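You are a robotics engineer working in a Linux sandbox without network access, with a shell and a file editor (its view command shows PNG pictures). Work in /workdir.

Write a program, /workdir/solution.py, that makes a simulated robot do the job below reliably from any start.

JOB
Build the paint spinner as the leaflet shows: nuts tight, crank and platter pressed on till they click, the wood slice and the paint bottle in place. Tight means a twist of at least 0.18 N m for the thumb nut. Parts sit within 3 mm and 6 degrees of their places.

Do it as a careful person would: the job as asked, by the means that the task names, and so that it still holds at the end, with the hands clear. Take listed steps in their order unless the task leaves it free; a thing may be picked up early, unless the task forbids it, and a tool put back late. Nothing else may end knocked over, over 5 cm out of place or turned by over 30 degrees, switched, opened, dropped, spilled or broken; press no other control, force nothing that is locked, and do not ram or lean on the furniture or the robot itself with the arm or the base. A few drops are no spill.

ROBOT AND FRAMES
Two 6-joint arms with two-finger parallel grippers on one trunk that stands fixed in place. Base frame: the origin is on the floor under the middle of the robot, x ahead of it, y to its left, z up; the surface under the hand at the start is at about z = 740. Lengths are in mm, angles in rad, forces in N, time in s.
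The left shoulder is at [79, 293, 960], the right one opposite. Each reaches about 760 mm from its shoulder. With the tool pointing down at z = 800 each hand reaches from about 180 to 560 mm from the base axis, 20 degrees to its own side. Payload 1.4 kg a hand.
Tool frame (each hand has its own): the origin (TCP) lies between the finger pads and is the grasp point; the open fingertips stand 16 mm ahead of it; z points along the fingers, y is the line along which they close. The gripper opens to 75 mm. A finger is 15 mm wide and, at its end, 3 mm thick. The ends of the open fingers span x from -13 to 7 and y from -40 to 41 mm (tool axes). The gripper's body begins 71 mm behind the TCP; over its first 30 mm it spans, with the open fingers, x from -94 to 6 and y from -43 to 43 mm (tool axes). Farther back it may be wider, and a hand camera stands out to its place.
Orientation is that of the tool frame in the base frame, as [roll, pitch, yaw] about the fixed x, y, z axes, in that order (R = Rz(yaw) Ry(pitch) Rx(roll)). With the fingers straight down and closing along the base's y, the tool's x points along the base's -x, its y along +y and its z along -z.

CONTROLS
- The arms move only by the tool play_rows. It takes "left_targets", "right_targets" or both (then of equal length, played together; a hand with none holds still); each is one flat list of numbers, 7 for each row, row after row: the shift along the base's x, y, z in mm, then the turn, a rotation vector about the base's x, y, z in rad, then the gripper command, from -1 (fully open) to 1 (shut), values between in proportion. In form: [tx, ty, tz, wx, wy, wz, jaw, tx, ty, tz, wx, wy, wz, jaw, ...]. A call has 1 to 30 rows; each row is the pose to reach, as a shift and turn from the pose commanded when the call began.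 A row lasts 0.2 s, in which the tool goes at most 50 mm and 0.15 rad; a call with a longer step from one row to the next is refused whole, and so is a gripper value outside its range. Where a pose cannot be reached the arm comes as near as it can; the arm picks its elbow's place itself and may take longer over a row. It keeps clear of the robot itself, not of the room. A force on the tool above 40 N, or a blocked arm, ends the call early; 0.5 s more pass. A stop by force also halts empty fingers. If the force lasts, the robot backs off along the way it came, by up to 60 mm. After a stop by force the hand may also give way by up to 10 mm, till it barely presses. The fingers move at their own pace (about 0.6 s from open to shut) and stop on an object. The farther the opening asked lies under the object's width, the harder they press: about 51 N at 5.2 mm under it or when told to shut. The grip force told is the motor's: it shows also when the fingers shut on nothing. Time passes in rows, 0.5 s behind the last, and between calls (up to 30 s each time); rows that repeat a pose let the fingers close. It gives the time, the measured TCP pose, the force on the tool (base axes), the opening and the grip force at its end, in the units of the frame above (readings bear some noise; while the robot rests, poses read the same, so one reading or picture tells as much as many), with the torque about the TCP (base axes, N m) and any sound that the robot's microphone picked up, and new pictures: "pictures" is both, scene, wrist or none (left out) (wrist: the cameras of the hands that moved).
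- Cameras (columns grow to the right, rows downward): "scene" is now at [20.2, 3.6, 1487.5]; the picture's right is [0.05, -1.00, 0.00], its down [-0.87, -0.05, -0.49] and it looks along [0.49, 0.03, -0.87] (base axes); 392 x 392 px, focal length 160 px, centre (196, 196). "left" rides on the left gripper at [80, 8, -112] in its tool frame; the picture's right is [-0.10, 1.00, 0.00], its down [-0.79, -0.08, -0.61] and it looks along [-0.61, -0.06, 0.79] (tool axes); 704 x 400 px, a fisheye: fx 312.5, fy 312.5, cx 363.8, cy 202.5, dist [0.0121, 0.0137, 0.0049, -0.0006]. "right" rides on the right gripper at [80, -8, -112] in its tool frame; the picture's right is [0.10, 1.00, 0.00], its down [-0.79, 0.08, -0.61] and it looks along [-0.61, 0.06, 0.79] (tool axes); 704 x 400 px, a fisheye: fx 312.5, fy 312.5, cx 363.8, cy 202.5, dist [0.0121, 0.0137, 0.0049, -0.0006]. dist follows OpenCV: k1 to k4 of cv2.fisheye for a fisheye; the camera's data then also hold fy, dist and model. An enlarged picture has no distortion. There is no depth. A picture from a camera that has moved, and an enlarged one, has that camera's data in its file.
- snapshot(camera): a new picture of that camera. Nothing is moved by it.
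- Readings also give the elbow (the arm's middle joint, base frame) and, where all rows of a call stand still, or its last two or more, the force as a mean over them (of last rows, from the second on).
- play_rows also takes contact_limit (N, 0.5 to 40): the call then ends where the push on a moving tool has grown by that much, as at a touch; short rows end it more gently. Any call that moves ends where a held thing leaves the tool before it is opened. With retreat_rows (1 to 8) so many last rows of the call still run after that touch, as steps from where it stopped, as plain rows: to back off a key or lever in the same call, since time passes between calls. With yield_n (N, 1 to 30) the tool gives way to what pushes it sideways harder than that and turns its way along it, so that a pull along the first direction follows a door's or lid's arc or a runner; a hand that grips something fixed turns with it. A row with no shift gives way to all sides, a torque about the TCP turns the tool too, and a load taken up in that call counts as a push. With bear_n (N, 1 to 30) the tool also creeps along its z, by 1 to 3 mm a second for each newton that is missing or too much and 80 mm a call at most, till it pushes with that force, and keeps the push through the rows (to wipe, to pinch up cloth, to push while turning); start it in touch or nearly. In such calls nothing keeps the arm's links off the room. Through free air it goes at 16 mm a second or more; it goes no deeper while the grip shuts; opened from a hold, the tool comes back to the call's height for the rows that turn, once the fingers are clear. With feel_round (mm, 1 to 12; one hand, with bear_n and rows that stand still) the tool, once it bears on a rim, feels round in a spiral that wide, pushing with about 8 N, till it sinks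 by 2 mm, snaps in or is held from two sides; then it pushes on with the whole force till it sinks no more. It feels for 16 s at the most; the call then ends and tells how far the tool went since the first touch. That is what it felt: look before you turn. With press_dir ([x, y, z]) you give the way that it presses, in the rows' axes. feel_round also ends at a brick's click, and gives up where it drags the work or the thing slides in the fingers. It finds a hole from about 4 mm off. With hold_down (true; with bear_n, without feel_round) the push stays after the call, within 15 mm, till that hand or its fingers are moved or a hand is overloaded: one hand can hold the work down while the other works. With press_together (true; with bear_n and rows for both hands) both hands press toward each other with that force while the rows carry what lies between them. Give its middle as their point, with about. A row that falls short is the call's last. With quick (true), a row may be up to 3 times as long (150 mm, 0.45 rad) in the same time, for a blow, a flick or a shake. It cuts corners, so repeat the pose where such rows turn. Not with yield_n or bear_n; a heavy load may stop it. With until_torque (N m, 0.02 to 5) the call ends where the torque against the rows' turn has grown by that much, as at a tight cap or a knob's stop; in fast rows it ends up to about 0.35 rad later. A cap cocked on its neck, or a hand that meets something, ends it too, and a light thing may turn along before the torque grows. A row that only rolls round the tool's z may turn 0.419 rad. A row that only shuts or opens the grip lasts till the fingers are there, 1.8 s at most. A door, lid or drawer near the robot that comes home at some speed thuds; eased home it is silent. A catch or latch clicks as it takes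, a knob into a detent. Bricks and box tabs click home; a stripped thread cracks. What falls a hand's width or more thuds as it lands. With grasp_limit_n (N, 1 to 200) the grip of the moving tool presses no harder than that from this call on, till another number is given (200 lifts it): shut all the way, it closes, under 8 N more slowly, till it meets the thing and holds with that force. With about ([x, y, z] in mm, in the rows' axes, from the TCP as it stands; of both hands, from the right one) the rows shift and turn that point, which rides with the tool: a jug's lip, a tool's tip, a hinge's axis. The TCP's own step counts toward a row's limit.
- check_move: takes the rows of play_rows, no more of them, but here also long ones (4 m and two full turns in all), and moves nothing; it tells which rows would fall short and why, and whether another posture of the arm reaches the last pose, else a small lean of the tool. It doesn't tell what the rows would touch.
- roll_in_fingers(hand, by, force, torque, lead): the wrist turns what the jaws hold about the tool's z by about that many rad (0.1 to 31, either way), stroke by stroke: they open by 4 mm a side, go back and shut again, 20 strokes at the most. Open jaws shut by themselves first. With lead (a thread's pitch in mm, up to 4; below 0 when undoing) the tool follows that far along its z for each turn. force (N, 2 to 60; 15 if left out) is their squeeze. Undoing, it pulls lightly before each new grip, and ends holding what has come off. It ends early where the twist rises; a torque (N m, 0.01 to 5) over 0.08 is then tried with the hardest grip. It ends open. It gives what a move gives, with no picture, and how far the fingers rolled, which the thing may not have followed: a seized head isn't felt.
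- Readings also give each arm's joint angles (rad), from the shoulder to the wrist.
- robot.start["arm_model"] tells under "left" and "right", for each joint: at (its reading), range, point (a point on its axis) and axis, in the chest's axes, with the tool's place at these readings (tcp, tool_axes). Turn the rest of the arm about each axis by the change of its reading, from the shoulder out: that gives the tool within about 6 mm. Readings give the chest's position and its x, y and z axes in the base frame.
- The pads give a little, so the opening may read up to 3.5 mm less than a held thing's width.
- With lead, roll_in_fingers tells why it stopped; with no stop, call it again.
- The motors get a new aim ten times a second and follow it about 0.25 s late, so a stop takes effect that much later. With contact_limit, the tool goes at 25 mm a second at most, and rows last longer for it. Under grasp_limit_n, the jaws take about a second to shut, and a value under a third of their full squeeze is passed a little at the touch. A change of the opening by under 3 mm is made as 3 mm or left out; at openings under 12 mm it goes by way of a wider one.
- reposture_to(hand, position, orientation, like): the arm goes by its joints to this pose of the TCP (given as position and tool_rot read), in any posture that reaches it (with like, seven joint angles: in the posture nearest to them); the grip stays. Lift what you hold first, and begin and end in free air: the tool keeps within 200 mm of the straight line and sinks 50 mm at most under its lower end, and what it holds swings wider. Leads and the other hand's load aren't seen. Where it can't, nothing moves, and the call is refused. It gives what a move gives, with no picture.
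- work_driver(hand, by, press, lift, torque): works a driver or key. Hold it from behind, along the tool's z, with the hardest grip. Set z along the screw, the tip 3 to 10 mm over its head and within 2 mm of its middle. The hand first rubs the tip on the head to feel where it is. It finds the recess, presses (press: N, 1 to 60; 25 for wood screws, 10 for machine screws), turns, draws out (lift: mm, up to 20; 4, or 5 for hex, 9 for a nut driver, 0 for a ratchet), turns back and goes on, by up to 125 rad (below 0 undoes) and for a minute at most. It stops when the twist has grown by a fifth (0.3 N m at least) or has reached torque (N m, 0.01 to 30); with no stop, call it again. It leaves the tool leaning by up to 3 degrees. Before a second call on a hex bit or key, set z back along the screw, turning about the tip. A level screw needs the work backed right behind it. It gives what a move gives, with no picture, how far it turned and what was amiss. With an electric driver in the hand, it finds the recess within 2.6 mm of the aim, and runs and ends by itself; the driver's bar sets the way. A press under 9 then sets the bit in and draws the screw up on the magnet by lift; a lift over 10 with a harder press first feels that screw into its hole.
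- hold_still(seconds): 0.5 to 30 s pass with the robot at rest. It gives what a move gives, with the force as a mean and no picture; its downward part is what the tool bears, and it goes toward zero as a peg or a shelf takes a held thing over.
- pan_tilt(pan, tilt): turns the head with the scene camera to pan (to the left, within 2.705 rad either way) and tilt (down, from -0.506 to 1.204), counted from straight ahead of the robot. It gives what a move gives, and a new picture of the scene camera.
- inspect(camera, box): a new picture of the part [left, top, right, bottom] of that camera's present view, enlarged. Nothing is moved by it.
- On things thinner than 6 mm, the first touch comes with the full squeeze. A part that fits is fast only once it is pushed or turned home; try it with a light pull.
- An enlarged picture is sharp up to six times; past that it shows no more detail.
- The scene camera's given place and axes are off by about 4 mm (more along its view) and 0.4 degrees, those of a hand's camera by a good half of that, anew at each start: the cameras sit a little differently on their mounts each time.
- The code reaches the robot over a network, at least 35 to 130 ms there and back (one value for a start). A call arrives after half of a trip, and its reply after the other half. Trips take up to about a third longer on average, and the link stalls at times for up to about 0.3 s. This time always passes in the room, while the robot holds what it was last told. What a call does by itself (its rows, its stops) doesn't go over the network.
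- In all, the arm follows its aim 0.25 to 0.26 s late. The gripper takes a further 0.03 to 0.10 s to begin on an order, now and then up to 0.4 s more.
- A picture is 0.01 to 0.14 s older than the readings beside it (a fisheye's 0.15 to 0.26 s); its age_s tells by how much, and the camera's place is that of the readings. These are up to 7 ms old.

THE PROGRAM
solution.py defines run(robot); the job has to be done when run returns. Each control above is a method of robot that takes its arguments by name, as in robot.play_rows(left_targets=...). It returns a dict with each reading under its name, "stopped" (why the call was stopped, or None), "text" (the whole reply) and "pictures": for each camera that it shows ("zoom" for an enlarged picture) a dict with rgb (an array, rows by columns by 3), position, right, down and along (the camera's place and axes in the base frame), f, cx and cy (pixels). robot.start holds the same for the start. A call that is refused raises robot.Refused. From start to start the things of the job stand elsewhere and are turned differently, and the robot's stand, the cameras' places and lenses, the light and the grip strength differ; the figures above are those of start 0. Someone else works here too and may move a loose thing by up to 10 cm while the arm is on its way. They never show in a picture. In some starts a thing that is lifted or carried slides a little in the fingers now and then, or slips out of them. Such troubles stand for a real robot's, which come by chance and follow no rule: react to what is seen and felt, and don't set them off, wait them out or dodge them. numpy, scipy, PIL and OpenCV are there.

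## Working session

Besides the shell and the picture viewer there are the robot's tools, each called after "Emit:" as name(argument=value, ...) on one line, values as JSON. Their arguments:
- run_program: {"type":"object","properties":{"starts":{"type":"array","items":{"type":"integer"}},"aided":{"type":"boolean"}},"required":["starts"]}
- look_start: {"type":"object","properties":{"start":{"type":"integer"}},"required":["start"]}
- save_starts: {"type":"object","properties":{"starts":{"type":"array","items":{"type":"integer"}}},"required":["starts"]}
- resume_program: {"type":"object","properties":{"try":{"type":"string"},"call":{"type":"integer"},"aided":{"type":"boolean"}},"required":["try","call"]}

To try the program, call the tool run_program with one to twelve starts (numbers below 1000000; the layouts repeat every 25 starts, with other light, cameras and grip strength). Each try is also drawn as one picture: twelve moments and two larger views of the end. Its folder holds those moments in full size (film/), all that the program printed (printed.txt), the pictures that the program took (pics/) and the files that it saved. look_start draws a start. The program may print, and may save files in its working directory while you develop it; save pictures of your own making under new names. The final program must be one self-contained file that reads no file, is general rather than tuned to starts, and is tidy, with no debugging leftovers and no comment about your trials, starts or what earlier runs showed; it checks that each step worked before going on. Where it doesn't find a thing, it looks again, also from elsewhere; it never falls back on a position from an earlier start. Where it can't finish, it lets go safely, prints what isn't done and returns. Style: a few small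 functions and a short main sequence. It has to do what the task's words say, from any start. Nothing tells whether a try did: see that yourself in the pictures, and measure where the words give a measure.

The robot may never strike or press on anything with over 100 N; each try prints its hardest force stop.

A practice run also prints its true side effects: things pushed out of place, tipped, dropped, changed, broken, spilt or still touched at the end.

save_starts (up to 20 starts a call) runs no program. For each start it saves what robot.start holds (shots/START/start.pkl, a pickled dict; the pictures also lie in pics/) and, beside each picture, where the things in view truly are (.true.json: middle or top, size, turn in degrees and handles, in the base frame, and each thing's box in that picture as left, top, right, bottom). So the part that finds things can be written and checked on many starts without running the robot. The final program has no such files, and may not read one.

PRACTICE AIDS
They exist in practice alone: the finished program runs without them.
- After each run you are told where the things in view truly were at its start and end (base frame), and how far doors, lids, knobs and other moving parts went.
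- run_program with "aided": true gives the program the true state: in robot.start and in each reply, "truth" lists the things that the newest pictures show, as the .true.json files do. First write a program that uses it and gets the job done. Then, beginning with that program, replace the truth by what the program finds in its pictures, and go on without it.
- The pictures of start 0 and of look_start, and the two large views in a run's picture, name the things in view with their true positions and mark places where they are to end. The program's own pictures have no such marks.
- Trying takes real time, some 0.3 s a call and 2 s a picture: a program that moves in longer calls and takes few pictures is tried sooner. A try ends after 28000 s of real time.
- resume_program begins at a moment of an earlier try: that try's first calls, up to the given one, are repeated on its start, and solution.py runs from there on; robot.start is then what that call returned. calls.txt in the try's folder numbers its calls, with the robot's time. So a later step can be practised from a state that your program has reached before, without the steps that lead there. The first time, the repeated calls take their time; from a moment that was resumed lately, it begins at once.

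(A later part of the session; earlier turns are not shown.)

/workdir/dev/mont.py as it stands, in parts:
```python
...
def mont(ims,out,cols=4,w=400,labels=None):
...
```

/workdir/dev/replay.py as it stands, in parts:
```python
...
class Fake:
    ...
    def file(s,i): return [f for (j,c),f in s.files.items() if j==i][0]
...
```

View /workdir/pics/a.png

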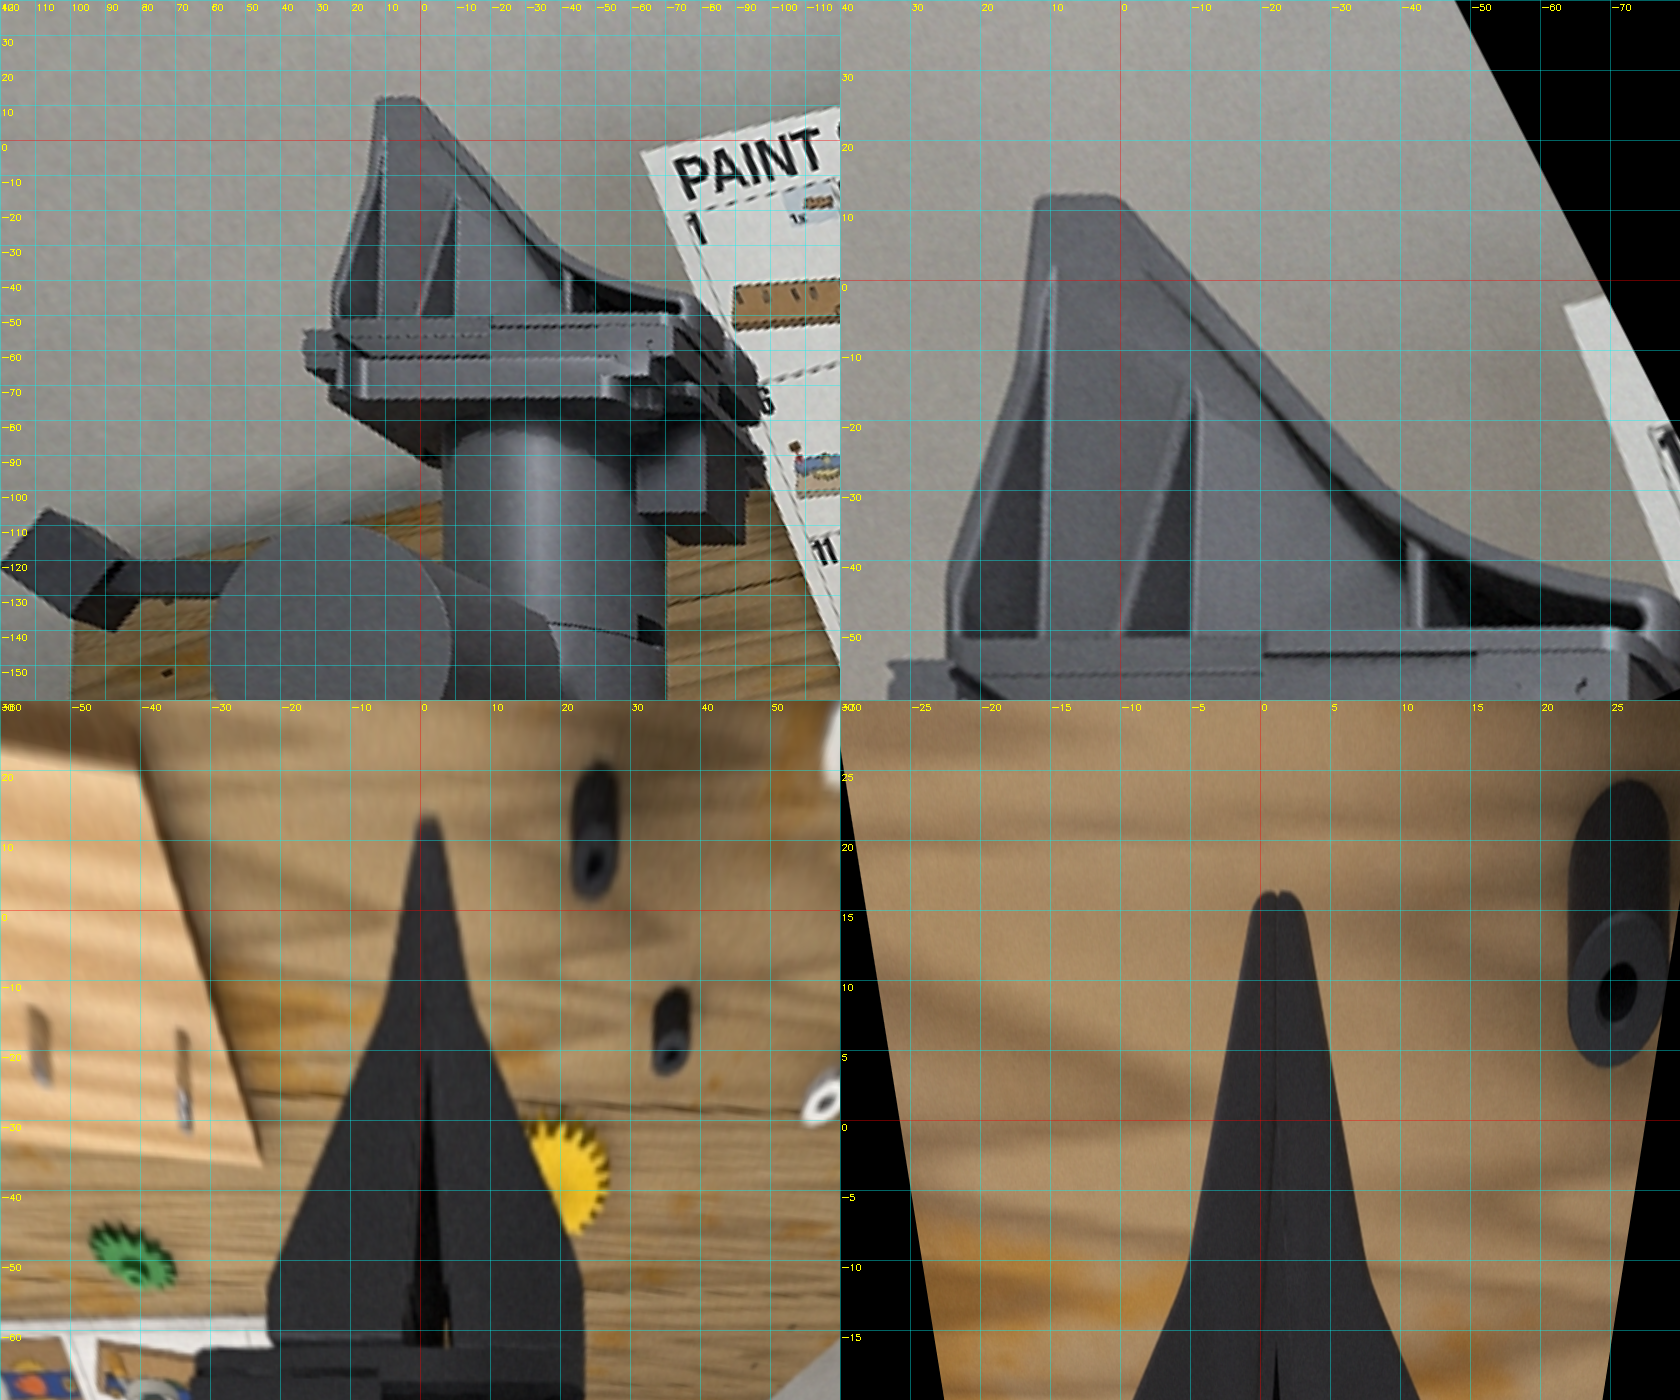

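```bash
cd /workdir; ls; ls dev dev/src runs; cat dev/src/a_geom.py dev/src/b_view.py
```

```text
dev
pics
runs
shots
solution.py
start0
dev:
an1.py
an2.py
an3.py
devlog.py
exp2.py
expbase.py
kin0.py
lib.py
mont.py
replay.py
src

dev/src:
a_geom.py
b_view.py
e_arm.py

runs:
002_start1
003_start1
005_start4
006_start29
006_start4
007_start4
008_start4
import itertools
from dataclasses import dataclass, field

import cv2
import numpy as np
from scipy.spatial.transform import Rotation

TABLE_Z = 740.0
DEG = np.pi / 180
UP = np.array([0.0, 0.0, 1.0])


# ---------------------------------------------------------------- poses (4 x 4 matrices, mm)

def rot(vector):
    return Rotation.from_rotvec(vector).as_matrix()


def rotvec(matrix):
    return Rotation.from_matrix(matrix).as_rotvec()


def pose(position=(0, 0, 0), rotation=np.eye(3)):
    out = np.eye(4)
    out[:3, :3], out[:3, 3] = rotation, position
    return out


def upright(x, y, z, yaw=0.0):
    return pose((x, y, z), rot(UP * yaw))


def yaw_of(frame):
    return np.arctan2(frame[1, 0], frame[0, 0])


def inv(frame):
    return pose(-frame[:3, :3].T @ frame[:3, 3], frame[:3, :3].T)


def apply(frame, points):
    return np.asarray(points) @ frame[:3, :3].T + frame[:3, 3]


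def shifted(frame, shift):
    return pose(frame[:3, 3] + shift, frame[:3, :3])


def wrap(angle, period=2 * np.pi):
    return (angle + period / 2) % period - period / 2


def unit(vectors):
    return vectors / (np.linalg.norm(vectors, axis=-1, keepdims=True) + 1e-9)


# ---------------------------------------------------------------- kinematics

SHOULDER = {"left": np.array([60.0, 300.0, 960.0]), "right": np.array([60.0, -300.0, 960.0])}
SHOULDER_OFFSET, UPPER_ARM, FOREARM, WRIST_LINK = 20.0, 264.0, 252.2, 74.0
WRIST_IN_TOOL = np.array([-44.0, 0.0, -166.3])
TOOL_DOWN = np.diag([-1.0, 1.0, -1.0])


def tool_rotation(heading, tilt):
    """Fingers down, closing level and across the heading, tips leaning ahead by tilt."""
    return rot(UP * heading) @ rot([0, -tilt, 0]) @ TOOL_DOWN


def inverse_kinematics(side, tool):
    """Swing, shoulder, elbow bend, wrist pitch, wrist side and roll for a tool pose, and the arm's stretch."""
    x, y, z = apply(tool, WRIST_IN_TOOL) - SHOULDER[side]
    swing = np.arctan2(y, x)
    c, s = np.cos(swing), np.sin(swing)
    hand = np.array([[c, s, 0], [-s, c, 0], [0, 0, 1]]) @ tool[:3, :3] @ TOOL_DOWN
    lean, aside = np.arctan2(-hand[0, 2], hand[2, 2]), np.arcsin(np.clip(-hand[1, 2], -1, 1))
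    roll = np.arctan2(hand[1, 0], hand[1, 1])
    out = np.hypot(x, y) - SHOULDER_OFFSET - WRIST_LINK * np.sin(lean)
    up = z + WRIST_LINK * np.cos(lean)
    stretch = np.hypot(out, up)
    bend = np.arccos(np.clip((stretch ** 2 - UPPER_ARM ** 2 - FOREARM ** 2) / (2 * UPPER_ARM * FOREARM), -1, 1))
    shoulder = np.arctan2(out, up) - np.arctan2(FOREARM * np.sin(bend), UPPER_ARM + FOREARM * np.cos(bend))
    return np.array([swing, shoulder, bend, np.pi - 0.240 - shoulder - bend - lean, aside, roll]), stretch


def forward_kinematics(side, joints):
    swing, shoulder, bend, pitch, aside, roll = joints
    lean = np.pi - 0.240 - shoulder - bend - pitch
    out = UPPER_ARM * np.sin(shoulder) + FOREARM * np.sin(shoulder + bend) + WRIST_LINK * np.sin(lean)
    up = UPPER_ARM * np.cos(shoulder) + FOREARM * np.cos(shoulder + bend) - WRIST_LINK * np.cos(lean)
    rotation = Rotation.from_euler("ZYX", [swing, -lean, aside]).as_matrix() @ rot(UP * roll) @ TOOL_DOWN
    wrist = SHOULDER[side] + rot(UP * swing) @ [out + SHOULDER_OFFSET, 0, up]
    return pose(wrist - rotation @ WRIST_IN_TOOL, rotation)


# ---------------------------------------------------------------- pictures

class View:
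    """A picture with its lens and the camera's pose in the world."""

    def __init__(self, picture):
        self.rgb = np.ascontiguousarray(picture["rgb"])
        self.focal, self.centre = picture["f"], np.array([picture["cx"], picture["cy"]])
        self.dist = picture.get("dist")
        u, _, v = np.linalg.svd(np.array([picture["right"], picture["down"], picture["along"]], float).T)
        self.frame = pose(picture["position"], u @ v)
        self.free = np.ones(self.rgb.shape[:2], np.uint8)

    def pixels(self, local):
        """Pixels of points given in the camera's axes; points behind it land far outside."""
        if self.dist is None:
            return self.centre + self.focal * local[..., :2] / np.maximum(local[..., 2:], 1e-3)
        radius = np.linalg.norm(local[..., :2], axis=-1, keepdims=True) + 1e-9
        angle = np.arctan2(radius, local[..., 2:])
        bent = angle * np.polyval([*self.dist[::-1], 1], angle ** 2)
        return self.centre + self.focal * local[..., :2] * np.where(angle < 1.12, bent, 9) / radius

    def project(self, points):
        return self.pixels(apply(inv(self.frame), points))

    def sample(self, image, pixels):
        return cv2.remap(image, np.clip(pixels, -9, 9999).astype(np.float32), None, cv2.INTER_LINEAR)

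    def sees(self, pixels):
        return self.sample(self.free * 255, pixels.reshape(-1, 1, 2) if pixels.ndim == 2 else pixels).reshape(
            pixels.shape[:-1]) == 255

    def hide(self, points, margin=2):
        """Mark the convex outline of these world points as not to be used."""
        local = apply(inv(self.frame), points)
        pixels = self.pixels(local[local[:, 2] > 5])
        pixels = pixels[np.abs(pixels).max(axis=1) < 2500]
        if len(pixels) > 2:
            hull = cv2.convexHull(np.round(pixels).astype(np.int32))
            cv2.fillConvexPoly(self.free, hull, 0)
            cv2.polylines(self.free, [hull], True, 0, 2 * margin)


def blur(image, sigma, valid=None):
    if valid is None:
        return cv2.GaussianBlur(image, (0, 0), sigma)
    weight = valid.astype(np.float32)
    return blur(image * weight[..., None], sigma) / (blur(weight, sigma)[..., None] + 1e-4)


def grain(rgb, valid):
    """Fine brightness and colour pattern of a surface, free of shading and exposure."""
    logs = np.log(rgb.astype(np.float32) + 10)
    logs = np.dstack([logs[..., 1], 2 * (logs[..., 0] - logs[..., 2])])
    return np.tanh((blur(logs, 0.9, valid) - blur(logs, 6, valid)) * 10) * valid[..., None]


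def robust_step(jacobian, residual, scale, prior, offset):
    """Gauss-Newton step with Cauchy weights; prior holds the standard deviation of each unknown."""
    step = np.zeros(len(prior))
    for width in (4, 2, 1, 1, 1):
        miss = (residual - jacobian @ step).reshape(len(residual), -1)
        weight = 1 / (1 + (miss ** 2).sum(axis=1) / (width * scale) ** 2)
        rows = (jacobian.T * np.sqrt(weight) / scale).T.reshape(-1, len(prior))
        wanted = (residual.T * np.sqrt(weight) / scale).T.ravel()
        normal = rows.T @ rows + np.diag(1 / prior ** 2)
        step = np.linalg.solve(normal, rows.T @ wanted - offset / prior ** 2)
    return step, weight, np.linalg.inv(normal)


def nudged(frame, step, pivot):
    """The frame after a small shift and a turn about the pivot."""
    return pose(pivot + step[:3], rot(step[3:])) @ pose(-pivot) @ frame


def motion_jacobian(points, pivot):
    """How points move with the six numbers that nudged() takes."""
    turn = np.cross(np.eye(3), (points - pivot)[:, None, :]).transpose(0, 2, 1)
    return np.concatenate([np.broadcast_to(np.eye(3), turn.shape), turn], axis=2)


class TableMap:
    """The table top seen from straight above, one pixel a millimetre. Its wood grain tells where a hand camera is."""

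    ORIGIN, SHAPE, HALF = np.array([100, -760]), (800, 1520), 14

    def __init__(self, views):
        rows, columns = np.indices(self.SHAPE, np.float32)
        self.grid = np.dstack([rows + self.ORIGIN[0], columns + self.ORIGIN[1], 0 * rows + TABLE_Z]).astype(np.float32)
        self.eye = views[0].frame[:3, 3]
        self.rgb, self.seen = np.zeros(self.grid.shape, np.float32), np.zeros(self.SHAPE, bool)
        for view in views:
            self.paste(view)
        self.grain = self.usable = None

    def paste(self, view):
        pixels = view.project(self.grid)
        rgb, inside = view.sample(view.rgb, pixels).astype(np.float32), view.sees(pixels)
        shared = inside & self.seen
        if shared.sum() > 200:
            rgb *= np.median((self.rgb[shared] + 1) / (rgb[shared] + 1), axis=0)
        new = inside & ~self.seen
        self.rgb[new], self.seen[new] = rgb[new], True

    def cell(self, points):
        return np.clip(np.round(np.asarray(points)[..., :2] - self.ORIGIN).astype(int), 0, np.array(self.SHAPE) - 1)

    def learn_grain(self, bare):
        self.usable, self.grain = bare, grain(self.rgb, bare)

    def matches(self, view, reach):
        """Patches of the picture found again on the map: their places, shifts and how sharply these are fixed."""
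        eye, half = view.frame[:3, 3], self.HALF
        span = min(420.0, 3.5 * (eye[2] - TABLE_Z))
        edge = half + reach
        low = np.maximum(self.cell(eye - span), edge)
        high = np.minimum(self.cell(eye + span), np.array(self.SHAPE) - edge - 1)
        area = np.s_[low[0]:high[0], low[1]:high[1]]
        grid = self.grid[area]
        pixels = view.project(grid)
        valid = view.sees(pixels) & (np.linalg.norm(grid[..., :2] - eye[:2], axis=2) < span)
        flat = grain(view.sample(blur(view.rgb, max(0.3, 0.4 * view.focal / (1.5 * (eye[2] - TABLE_Z)))), pixels), valid)
        whole = cv2.blur((valid & self.usable[area]).astype(np.float32), (2 * half + 1,) * 2, borderType=cv2.BORDER_CONSTANT)
        stride = max(8, int(np.sqrt((whole > 0.9).sum() / (150 if reach > 6 else 350))))
        found = []
        for i, j in np.argwhere(whole[half:-half:stride, half:-half:stride] > 0.9) * stride + half:
            row, column = low + (i, j)
            score = cv2.matchTemplate(self.grain[row - edge:row + edge + 1, column - edge:column + edge + 1],
                                      flat[i - half:i + half + 1, j - half:j + half + 1], cv2.TM_CCORR_NORMED)
            a, b = np.unravel_index(score.argmax(), score.shape)
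            if score[a, b] < 0.6 or min(a, b) == 0 or max(a, b) == 2 * reach:
                continue
            s = score[a - 1:a + 2, b - 1:b + 2].astype(float)
            cross = (s[0, 2] + s[2, 0] - s[0, 0] - s[2, 2]) / 4
            curve = np.array([[2 * s[1, 1] - s[0, 1] - s[2, 1], cross], [cross, 2 * s[1, 1] - s[1, 0] - s[1, 2]]])
            if np.linalg.eigvalsh(curve)[0] > 0.002:
                fine = np.linalg.solve(curve, [(s[2, 1] - s[0, 1]) / 2, (s[1, 2] - s[1, 0]) / 2]).clip(-1, 1)
                sharp = np.linalg.cholesky(curve / (1.02 - s[1, 1]) / 2).T
                found.append((grid[i, j], np.array([a, b]) - reach + fine, sharp))
        return [np.array(column, float) for column in zip(*found)]

    def locate(self, view, reach):
        """Correct the view's pose; returns the covariance of the fix about the camera, or None."""
        start, offset = view.frame, np.zeros(6)
        prior = np.array([3, 3, 3, 0.02, 0.02, 0.02]) * reach / 6
        for window in [w for w in (30, 12, 5) if w <= reach] + [2]:
            found = self.matches(view, window)
            if not found or len(found[0]) < 12:
                break
            places, shifts, sharp = found
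            if window > 5:
                _, agree = cv2.findHomography(places[:, :2], places[:, :2] + shifts, cv2.RANSAC, 2.0)
                if agree is None or agree.sum() < 12:
                    break
                places, shifts, sharp = (column[agree.ravel() > 0] for column in found)
            eye = view.frame[:3, 3]
            rays = places - eye
            onto_table = np.concatenate([np.broadcast_to(np.eye(2), (len(rays), 2, 2)),
                                         -(rays[:, :2] / rays[:, 2:])[..., None]], axis=2)
            step, weight, spread = robust_step(sharp @ onto_table @ motion_jacobian(places, eye),
                                               (sharp @ shifts[..., None])[..., 0], 0.1 * window + 0.1, prior, offset)
            view.frame, offset = nudged(view.frame, step, eye), offset + step
            if window == 2 and (weight > 0.5).sum() >= 12:
                self.quality = (weight > 0.5).sum(), len(weight)
                return spread
        view.frame = start
        return None
```

```bash
cd /workdir; cat dev/src/e_arm.py dev/exp2.py dev/devlog.py dev/replay.py dev/lib.py dev/mont.py
```

```text
# ---------------------------------------------------------------- arms

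class Arm:
    """One arm. Its readings are off by a few degrees, so every move goes through a correction learnt from pictures."""

    FRICTION_LAG = np.array([3, 13, 9, 5, 4, 5]) * 1e-3

    def __init__(self, rig, side):
        self.rig, self.side, self.jaw = rig, side, -1.0
        self.aim = self.reading()
        self.mount = inv(self.aim) @ View(rig.robot.start["pictures"][side]).frame
        self.slip, self.twist, self.reach = np.zeros(3), np.zeros(3), 30

    def told(self, name):
        return self.rig.state[f"{self.side}_{name}"]

    def reading(self):
        return pose(self.told("position"), Rotation.from_euler("xyz", self.told("tool_rot")).as_matrix())

    def wrist_angles(self, frame, swing):
        return Rotation.from_matrix(rot(-UP * swing) @ frame[:3, :3] @ TOOL_DOWN).as_euler("YXZ")

    def corrected(self, frame, sign):
        """The true pose for a reading (sign 1), or the reading for a true pose (sign -1)."""
        swing = inverse_kinematics(self.side, frame)[0][0]
        wrist = Rotation.from_euler("YXZ", self.wrist_angles(frame, swing) + sign * self.twist).as_matrix()
        return pose(frame[:3, 3] + sign * self.slip, rot(UP * swing) @ wrist @ TOOL_DOWN)

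    def tool(self):
        return self.corrected(self.reading(), 1)

    def learn(self, camera):
        """Take over the correction that a located picture gives."""
        true, read = camera @ inv(self.mount), self.reading()
        swing = inverse_kinematics(self.side, read)[0][0]
        self.slip = true[:3, 3] - read[:3, 3]
        self.twist = wrap(self.wrist_angles(true, swing) - self.wrist_angles(read, swing))

    def joints(self, frame):
        return inverse_kinematics(self.side, frame)[0]

    def aim_for(self, target, start=None):
        """The command that brings the tool to a true pose: each joint is asked past it by its friction lag."""
        now = self.joints(self.reading() if start is None else self.corrected(start, -1))
        wanted = self.joints(self.corrected(target, -1))
        lag = self.joints(self.aim) - self.joints(self.reading()) if start is None else np.zeros(6)
        way = np.sign(wanted - now)
        ahead = way * np.clip(way * lag, self.FRICTION_LAG, 2 * self.FRICTION_LAG)
        blend = np.clip(np.abs(wanted - now) / 2e-3, 0, 1)
        return forward_kinematics(self.side, wanted + blend * ahead + (1 - blend) * lag)

    def play(self, aims, **options):
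        """Play commanded poses, one a row."""
        for first in range(0, len(aims), 30):
            rows = [[*(aim[:3, 3] - self.aim[:3, 3]), *rotvec(aim[:3, :3] @ self.aim[:3, :3].T), self.jaw]
                    for aim in aims[first:first + 30]]
            reply = self.rig.call("play_rows", **{f"{self.side}_targets": np.ravel(rows).tolist()}, **options)
            self.aim = aims[first + len(rows) - 1]
            if reply["stopped"]:
                self.aim = self.reading()
                break
        return reply

    def path(self, aims, step, turn=0.12):
        """Rows through the commanded poses; far stretches run through joint space."""
        rows, last = [], self.aim
        for aim in aims:
            shift, swing = aim[:3, 3] - last[:3, 3], rotvec(aim[:3, :3] @ last[:3, :3].T)
            a, b = self.joints(last), self.joints(aim)
            far = np.linalg.norm(shift[:2]) > 40 or np.abs(b - a)[5] > 0.8
            count = max(1, int(np.ceil(max(np.linalg.norm(shift) / step, np.linalg.norm(swing) / turn))))
            while True:
                parts = np.arange(1, count + 1) / count
                if far:
                    leg = [forward_kinematics(self.side, a + (b - a) * part) for part in parts]
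                    for row, part in zip(leg, parts):
                        row[2, 3] = min(max(row[2, 3], last[2, 3] + part * shift[2]), row[2, 3] + 30)
                else:
                    leg = [pose(last[:3, 3] + shift * part, rot(swing * part) @ last[:3, :3]) for part in parts]
                moves = [inv(p) @ q for p, q in zip([last] + leg, leg)]
                if all(np.linalg.norm(m[:3, 3]) < 48 and np.linalg.norm(rotvec(m[:3, :3])) < 0.145 for m in moves):
                    break
                count += 1
            rows, last = rows + leg, aim
        return rows

    def move(self, *targets, step=30, rest=1, **options):
        """Go through true poses of the tool."""
        aims = [self.corrected(target, -1) for target in targets[:-1]]
        aims.append(self.aim_for(targets[-1], targets[-2] if aims else None))
        return self.play(self.path(aims, step) + aims[-1:] * rest, **options)

    def set_jaw(self, width, rows=2, **options):
        self.jaw = float(np.clip(1 - width / 37.5, -1, 1))
        return self.play([self.aim] * rows, **options)

    def above(self, target, height):
        """The target raised to a height, and drawn in toward the shoulder as far as the reach asks."""
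        out = shifted(target, UP * max(0.0, height - target[2, 3]))
        inward = unit((SHOULDER[self.side] - out[:3, 3]) * [1, 1, 0])
        while inverse_kinematics(self.side, self.corrected(out, -1))[1] > 505:
            out = shifted(out, 4 * inward)
        return out

    def travel(self, target, height=TABLE_Z + 150, **options):
        here = self.tool()
        return self.move(self.above(here, height), self.above(target, height), target, step=40, **options)

    def view(self, reply, name):
        view = View(reply["pictures"][name])
        view.frame = self.tool() @ self.mount
        return view

    def wide(self):
        return self.view(self.rig.call("snapshot", camera=self.side), self.side)

    def zoom(self, box):
        return self.view(self.rig.call("inspect", camera=self.side, box=[float(v) for v in box]), "zoom")

class Rig:
    def __init__(self, robot):
        self.robot, self.state = robot, robot.start
        self.arms = {s: Arm(self, s) for s in SHOULDER}
    def call(self, name, **k):
        r = getattr(self.robot, name)(**k)
        if "left_position" in r: self.state = r
        if r.get("stopped"): print("STOP", name, r["stopped"])
        return r
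    def park(self, a):
        s = 1 if a.side == "left" else -1
        a.travel(pose((200, 560*s, 1000), tool_rotation(0.9*s, 0)))
    def tiles(self):
        whole = View(self.call("pan_tilt", pan=0.0, tilt=1.0)["pictures"]["scene"])
        v0 = whole.project([800, 0, 740])[1]; v1 = whole.project([190, 0, 740])[1]
        out = []
        for v in np.arange(v0, v1-10, 62):
            for u in np.arange(whole.project([400,640,740])[0], whole.project([400,-640,740])[0]-10, 62):
                out.append(View(self.call("inspect", camera="scene", box=[u, v, u+70, v+70])["pictures"]["zoom"]))
        return out
def tablemask(O):
    g=np.log(cv2.GaussianBlur(O,(0,0),1).astype(np.float32)+5); a=g[...,0]-g[...,2]
    ma=np.median(a[200:550,300:1200]); mg=np.median(g[200:550,300:1200,1])
    m=((abs(a-ma)<.35)|((a-ma<1.0)&(a>ma)))&(g[...,1]-mg<.35)
    m=cv2.morphologyEx(m.astype(np.uint8),cv2.MORPH_CLOSE,np.ones((5,5)))
    return cv2.erode(m,np.ones((9,9)))>0
def setup(robot):
    rig = Rig(robot)
    for a in rig.arms.values(): rig.park(a)
    M = TableMap(rig.tiles()); bare = tablemask(M.rgb) & M.seen
    for t in robot.start["truth"]:
        d = M.grid[..., :2] - np.array(t["centre"][:2]) - [10, 0]; c, s = np.cos(t["yaw"]*DEG), np.sin(t["yaw"]*DEG)
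        bare &= ~((abs(d @ [c, s]) < t["size"][0]/2+12) & (abs(d @ [-s, c]) < t["size"][1]/2+18))
    M.learn_grain(bare); rig.map = M
    return rig
def fix(rig, a):
    v = a.wide()
    g = blur(v.rgb, 2).astype(float); v.free = cv2.erode(cv2.morphologyEx((g[...,0]-g[...,2]>0.2*g[...,0]).astype(np.uint8),cv2.MORPH_CLOSE,np.ones((7,7))),np.ones((5,5)))
    s = rig.map.locate(v, a.reach)
    if s is None: s = rig.map.locate(v, 30)
    if s is None: print("no fix"); return v
    a.learn(v.frame); a.reach = 12
    NOTES.append(("fix", len(LOGGED.log)-1, a.side, v.frame, rig.map.quality))
    return v


# ==== development only
import pickle as _pickle, time as _time, traceback as _tb
np.set_printoptions(precision=2, suppress=True, linewidth=170)
NOTES = []


class _Logged:
    def __init__(self, robot):
        self._robot, self.start, self.Refused = robot, robot.start, robot.Refused
        self.log = [("start", {}, self._strip(robot.start), 0)]

    def _strip(self, r):
        r = dict(r)
        r["pictures"] = {k: {a: b for a, b in p.items() if a != "rgb"} for k, p in r.get("pictures", {}).items()}
        return r

    def __getattr__(self, name):
        def call(**k):
            try:
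                r = getattr(self._robot, name)(**k)
            except self.Refused as e:
                self.log.append((name, k, {"refused": str(e)}, _time.time()))
                raise
            self.log.append((name, k, self._strip(r), _time.time()))
            return r
        return call


_run = run


def run(robot):
    global LOGGED
    LOGGED = _Logged(robot)
    t = _time.time()
    try:
        _run(LOGGED)
    except Exception:
        print(_tb.format_exc())
    finally:
        _pickle.dump((LOGGED.log, NOTES), open("log.pkl", "wb"))
        print("real time %.0f, cpu %.0f" % (_time.time() - t, _time.process_time()))
import pickle, glob, numpy as np, cv2
class Refused(Exception): pass
class Fake:
    Refused=Refused
    def __init__(s,run):
        s.run=run; s.log,s.notes=pickle.load(open(run+'/log.pkl','rb')); s.i=0; s.files={}
        F={c:sorted(glob.glob(f'{run}/pics/*_{c}.png'),key=lambda f:int(f.split('/')[-1].split('_')[0])) for c in('scene','left','right','zoom')}
        for i,e in enumerate(s.log):
            for c in e[2].get('pictures',{}): s.files[i,c]=F[c].pop(0) if F[c] else None
        s.start=s.reply(0)
    def file(s,i): return [f for (j,c),f in s.files.items() if j==i][0]
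    def pic(s,i): return list(s.reply(i)['pictures'].values())[0]
    def reply(s,i):
        r=dict(s.log[i][2]); r['pictures']={c:dict(p,rgb=cv2.imread(s.files[i,c])[...,::-1].copy()) for c,p in r.get('pictures',{}).items()}
        return r
    def __getattr__(s,name):
        def call(**k):
            s.i+=1
            if s.i>=len(s.log): raise SystemExit('end of log')
            if s.log[s.i][0]!=name: raise SystemExit(f'diverged at {s.i}: {name} vs {s.log[s.i][0]}')
            if 'refused' in s.log[s.i][2]: raise Refused(s.log[s.i][2]['refused'])
            return s.reply(s.i)
        return call
import sys,pickle,glob,time
sys.path.insert(0,'/workdir/dev')
for _f in sorted(glob.glob('/workdir/dev/src/*.py')): exec(compile(open(_f).read(),_f,'exec'))
from mont import mont
from replay import Fake
np.set_printoptions(precision=2,suppress=True,linewidth=170)
def grid_pic(view,T,ua,va,ur,vr,s=4,w=0,step=10):
    """rectify on the plane of frame T spanned by axes ua (right), va (down)"""
    U,V=np.meshgrid(np.arange(ur[0],ur[1],np.sign(ur[1]-ur[0])/s),np.arange(vr[0],vr[1],np.sign(vr[1]-vr[0])/s))
    P=np.full(U.shape+(3,),float(w)); P[...,ua]=U; P[...,va]=V
    im=view.sample(view.rgb,view.project(apply(T,P))).copy()
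    for k in range(int(min(ur))//step*step,int(max(ur))+1,step):
        c=int(abs(k-ur[0])*s); im[:,c:c+1]=im[:,c:c+1]*.6+(np.array([100,0,0]) if k==0 else np.array([0,100,100])); cv2.putText(im,str(k),(c+1,10),0,.3,(255,255,0))
    for k in range(int(min(vr))//step*step,int(max(vr))+1,step):
        c=int(abs(k-vr[0])*s); im[c:c+1]=im[c:c+1]*.6+(np.array([100,0,0]) if k==0 else np.array([0,100,100])); cv2.putText(im,str(k),(1,c+10),0,.3,(255,255,0))
    return im
import sys
from PIL import Image, ImageDraw
def mont(ims,out,cols=4,w=400,labels=None):
    ims=[Image.open(i) if isinstance(i,str) else Image.fromarray(i) for i in ims]
    ims=[i.convert('RGB').resize((w,int(i.height*w/i.width)),Image.LANCZOS) for i in ims]
    h=max(i.height for i in ims)
    o=Image.new('RGB',(w*cols,h*((len(ims)+cols-1)//cols)))
    for k,i in enumerate(ims):
        if labels: ImageDraw.Draw(i).text((3,3),str(labels[k]),fill=(255,0,255))
        o.paste(i,((k%cols)*w,(k//cols)*h))
    o.save(out)
if __name__=='__main__':
    f=sys.argv[4:]
    mont(f,sys.argv[1],int(sys.argv[2]),int(sys.argv[3]),[x.split('/')[-1] for x in f])
```

```bash
cd /workdir; python -c "
exec(open('dev/lib.py').read())
F=Fake('runs/008_start4')
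print([(n[1],n[2]) for n in F.notes if n[0]=='zoom'])
print([(n[1],n[2],n[4]) for n in F.notes if n[0]=='fix'])
for t in F.start['truth']: print(t)
z=[n for n in F.notes if n[0]=='zoom']
mont([F.file(n[1]) for n in z],'/tmp/z.png',cols=7,w=280,labels=[str(n[1])+n[2] for n in z])
"; ls shots/0 shots/0/pics pics
```

```text
[(16, 'thick washer'), (19, 'thick washer'), (22, 'spacer sleeve'), (25, 'spacer sleeve'), (28, 'small gear'), (31, 'small gear'), (34, 'large gear'), (37, 'large gear'), (40, 'pin'), (43, 'pin'), (46, 'pin'), (49, 'pin'), (52, 'pin'), (55, 'pin'), (58, 'cover'), (61, 'cover'), (64, 'cover'), (67, 'cover'), (70, 'medium'), (73, 'medium'), (77, 'crank'), (80, 'crank'), (83, 'thumb nut'), (86, 'thumb nut'), (89, 'paint dropper bottle'), (92, 'paint dropper bottle'), (95, 'splash guard'), (98, 'splash guard'), (101, 'bare wood slice'), (104, 'bare wood slice'), (107, 'platter'), (110, 'platter'), (113, 'pin'), (116, 'pin'), (119, 'pin'), (122, 'pin'), (125, 'pin'), (128, 'pin'), (131, 'cover'), (134, 'cover'), (137, 'cover'), (140, 'cover')]
[(15, 'left', (np.int64(209), 264)), (18, 'left', (np.int64(256), 271)), (21, 'left', (np.int64(232), 281)), (24, 'left', (np.int64(259), 285)), (27, 'left', (np.int64(218), 236)), (30, 'left', (np.int64(255), 270)), (33, 'left', (np.int64(245), 256)), (36, 'left', (np.int64(261), 277)), (39, 'left', (np.int64(270), 295)), (42, 'left', (np.int64(251), 275)), (45, 'left', (np.int64(265), 295)), (48, 'left', (np.int64(234), 254)), (51, 'left', (np.int64(223), 243)), (54, 'left', (np.int64(189), 204)), (57, 'left', (np.int64(275), 292)), (60, 'left', (np.int64(190), 202)), (63, 'left', (np.int64(256), 269)), (66, 'left', (np.int64(142), 157)), (69, 'left', (np.int64(225), 248)), (72, 'left', (np.int64(205), 211)), (76, 'right',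 (np.int64(185), 209)), (79, 'right', (np.int64(231), 268)), (82, 'right', (np.int64(238), 291)), (85, 'right', (np.int64(211), 277)), (88, 'right', (np.int64(204), 241)), (91, 'right', (np.int64(233), 274)), (94, 'right', (np.int64(275), 310)), (97, 'right', (np.int64(264), 306)), (100, 'right', (np.int64(240), 256)), (103, 'right', (np.int64(254), 265)), (106, 'right', (np.int64(254), 272)), (109, 'right', (np.int64(244), 268)), (112, 'right', (np.int64(204), 214)), (115, 'right', (np.int64(209), 228)), (118, 'right', (np.int64(184), 194)), (121, 'right', (np.int64(218), 245)), (124, 'right', (np.int64(222), 234)), (127, 'right', (np.int64(211), 230)), (130, 'right', (np.int64(169), 177)), (133, 'right', (np.int64(159), 173)), (136, 'right', (np.int64(127), 130)), (139, 'right', (np.int64(181), 188))]
{'name': 'spinner base', 'centre': [505.0, -15.0, 770.0], 'size': [280.0, 134.0, 61.0], 'yaw': -94.0, 'tilt': 0, 'foot_top_z': [740.0, 801.0]}
{'name': 'thick washer', 'centre': [438.0, 371.0, 744.0], 'size': [22.0, 22.0, 8.0], 'yaw': 143.0, 'tilt': 0, 'foot_top_z': [740.0, 748.0]}
{'name': 'large gear', 'centre': [605.0, 290.0, 759.0], 'size': [90.0, 90.0, 38.0], 'yaw': 82.0, 'tilt': 0, 'foot_top_z': [740.0, 778.0]}
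{'name': 'thick washer', 'centre': [547.0, 440.0, 744.0], 'size': [22.0, 22.0, 8.0], 'yaw': 110.0, 'tilt': 0, 'foot_top_z': [740.0, 748.0]}
{'name': 'medium gear', 'centre': [669.0, -8.0, 750.0], 'size': [54.0, 55.0, 21.0], 'yaw': 152.0, 'tilt': 0, 'foot_top_z': [740.0, 761.0]}
{'name': 'thick washer', 'centre': [305.0, 80.0, 744.0], 'size': [22.0, 22.0, 8.0], 'yaw': 132.0, 'tilt': 0, 'foot_top_z': [740.0, 748.0]}
{'name': 'small gear', 'centre': [319.0, 339.0, 759.0], 'size': [41.0, 39.0, 38.0], 'yaw': -68.0, 'tilt': 0, 'foot_top_z': [740.0, 778.0]}
{'name': 'spacer sleeve', 'centre': [460.0, 287.0, 751.0], 'size': [18.0, 18.0, 22.0], 'yaw': 118.0, 'tilt': 0, 'foot_top_z': [740.0, 762.0]}
{'name': 'spacer sleeve', 'centre': [516.0, 340.0, 751.0], 'size': [18.0, 18.0, 22.0], 'yaw': -46.0, 'tilt': 0, 'foot_top_z': [740.0, 762.0]}
{'name': 'gear cover', 'centre': [377.0, 13.0, 746.0], 'size': [272.0, 42.0, 12.0], 'yaw': -89.0, 'tilt': 0, 'foot_top_z': [740.0, 752.0]}
{'name': 'splash guard', 'centre': [633.0, -368.0, 757.0], 'size': [108.0, 108.0, 35.0], 'yaw': -86.0, 'tilt': 0, 'foot_top_z': [740.0, 775.0]}
{'name': 'bare wood slice', 'centre': [648.0, -153.0, 748.0], 'size': [48.0, 48.0, 16.0], 'yaw': 130.0, 'tilt': 0, 'foot_top_z': [740.0, 756.0]}
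{'name': 'paint dropper bottle', 'centre': [456.0, -296.0, 779.0], 'size': [28.0, 28.0, 78.0], 'yaw': -104.0, 'tilt': 0, 'foot_top_z': [740.0, 818.0]}
{'name': 'thumb nut', 'centre': [483.0, -437.0, 746.0], 'size': [26.0, 26.0, 13.0], 'yaw': 101.0, 'tilt': 0, 'foot_top_z': [740.0, 753.0]}
{'name': 'thumb nut', 'centre': [417.0, -421.0, 746.0], 'size': [26.0, 26.0, 13.0], 'yaw': -124.0, 'tilt': 0, 'foot_top_z': [740.0, 753.0]}
{'name': 'crank', 'centre': [344.0, -215.0, 759.0], 'size': [58.0, 36.0, 39.0], 'yaw': 67.0, 'tilt': 0, 'foot_top_z': [740.0, 779.0]}
pics:
a.png
all0.png
all1.png
b.png
c.png
leaf.png

shots/0:
pics
start.pkl

shots/0/pics:
000_left.json
000_left.png
000_left.true.json
000_right.json
000_right.png
000_right.true.json
000_scene.json
000_scene.png
000_scene.true.json
```

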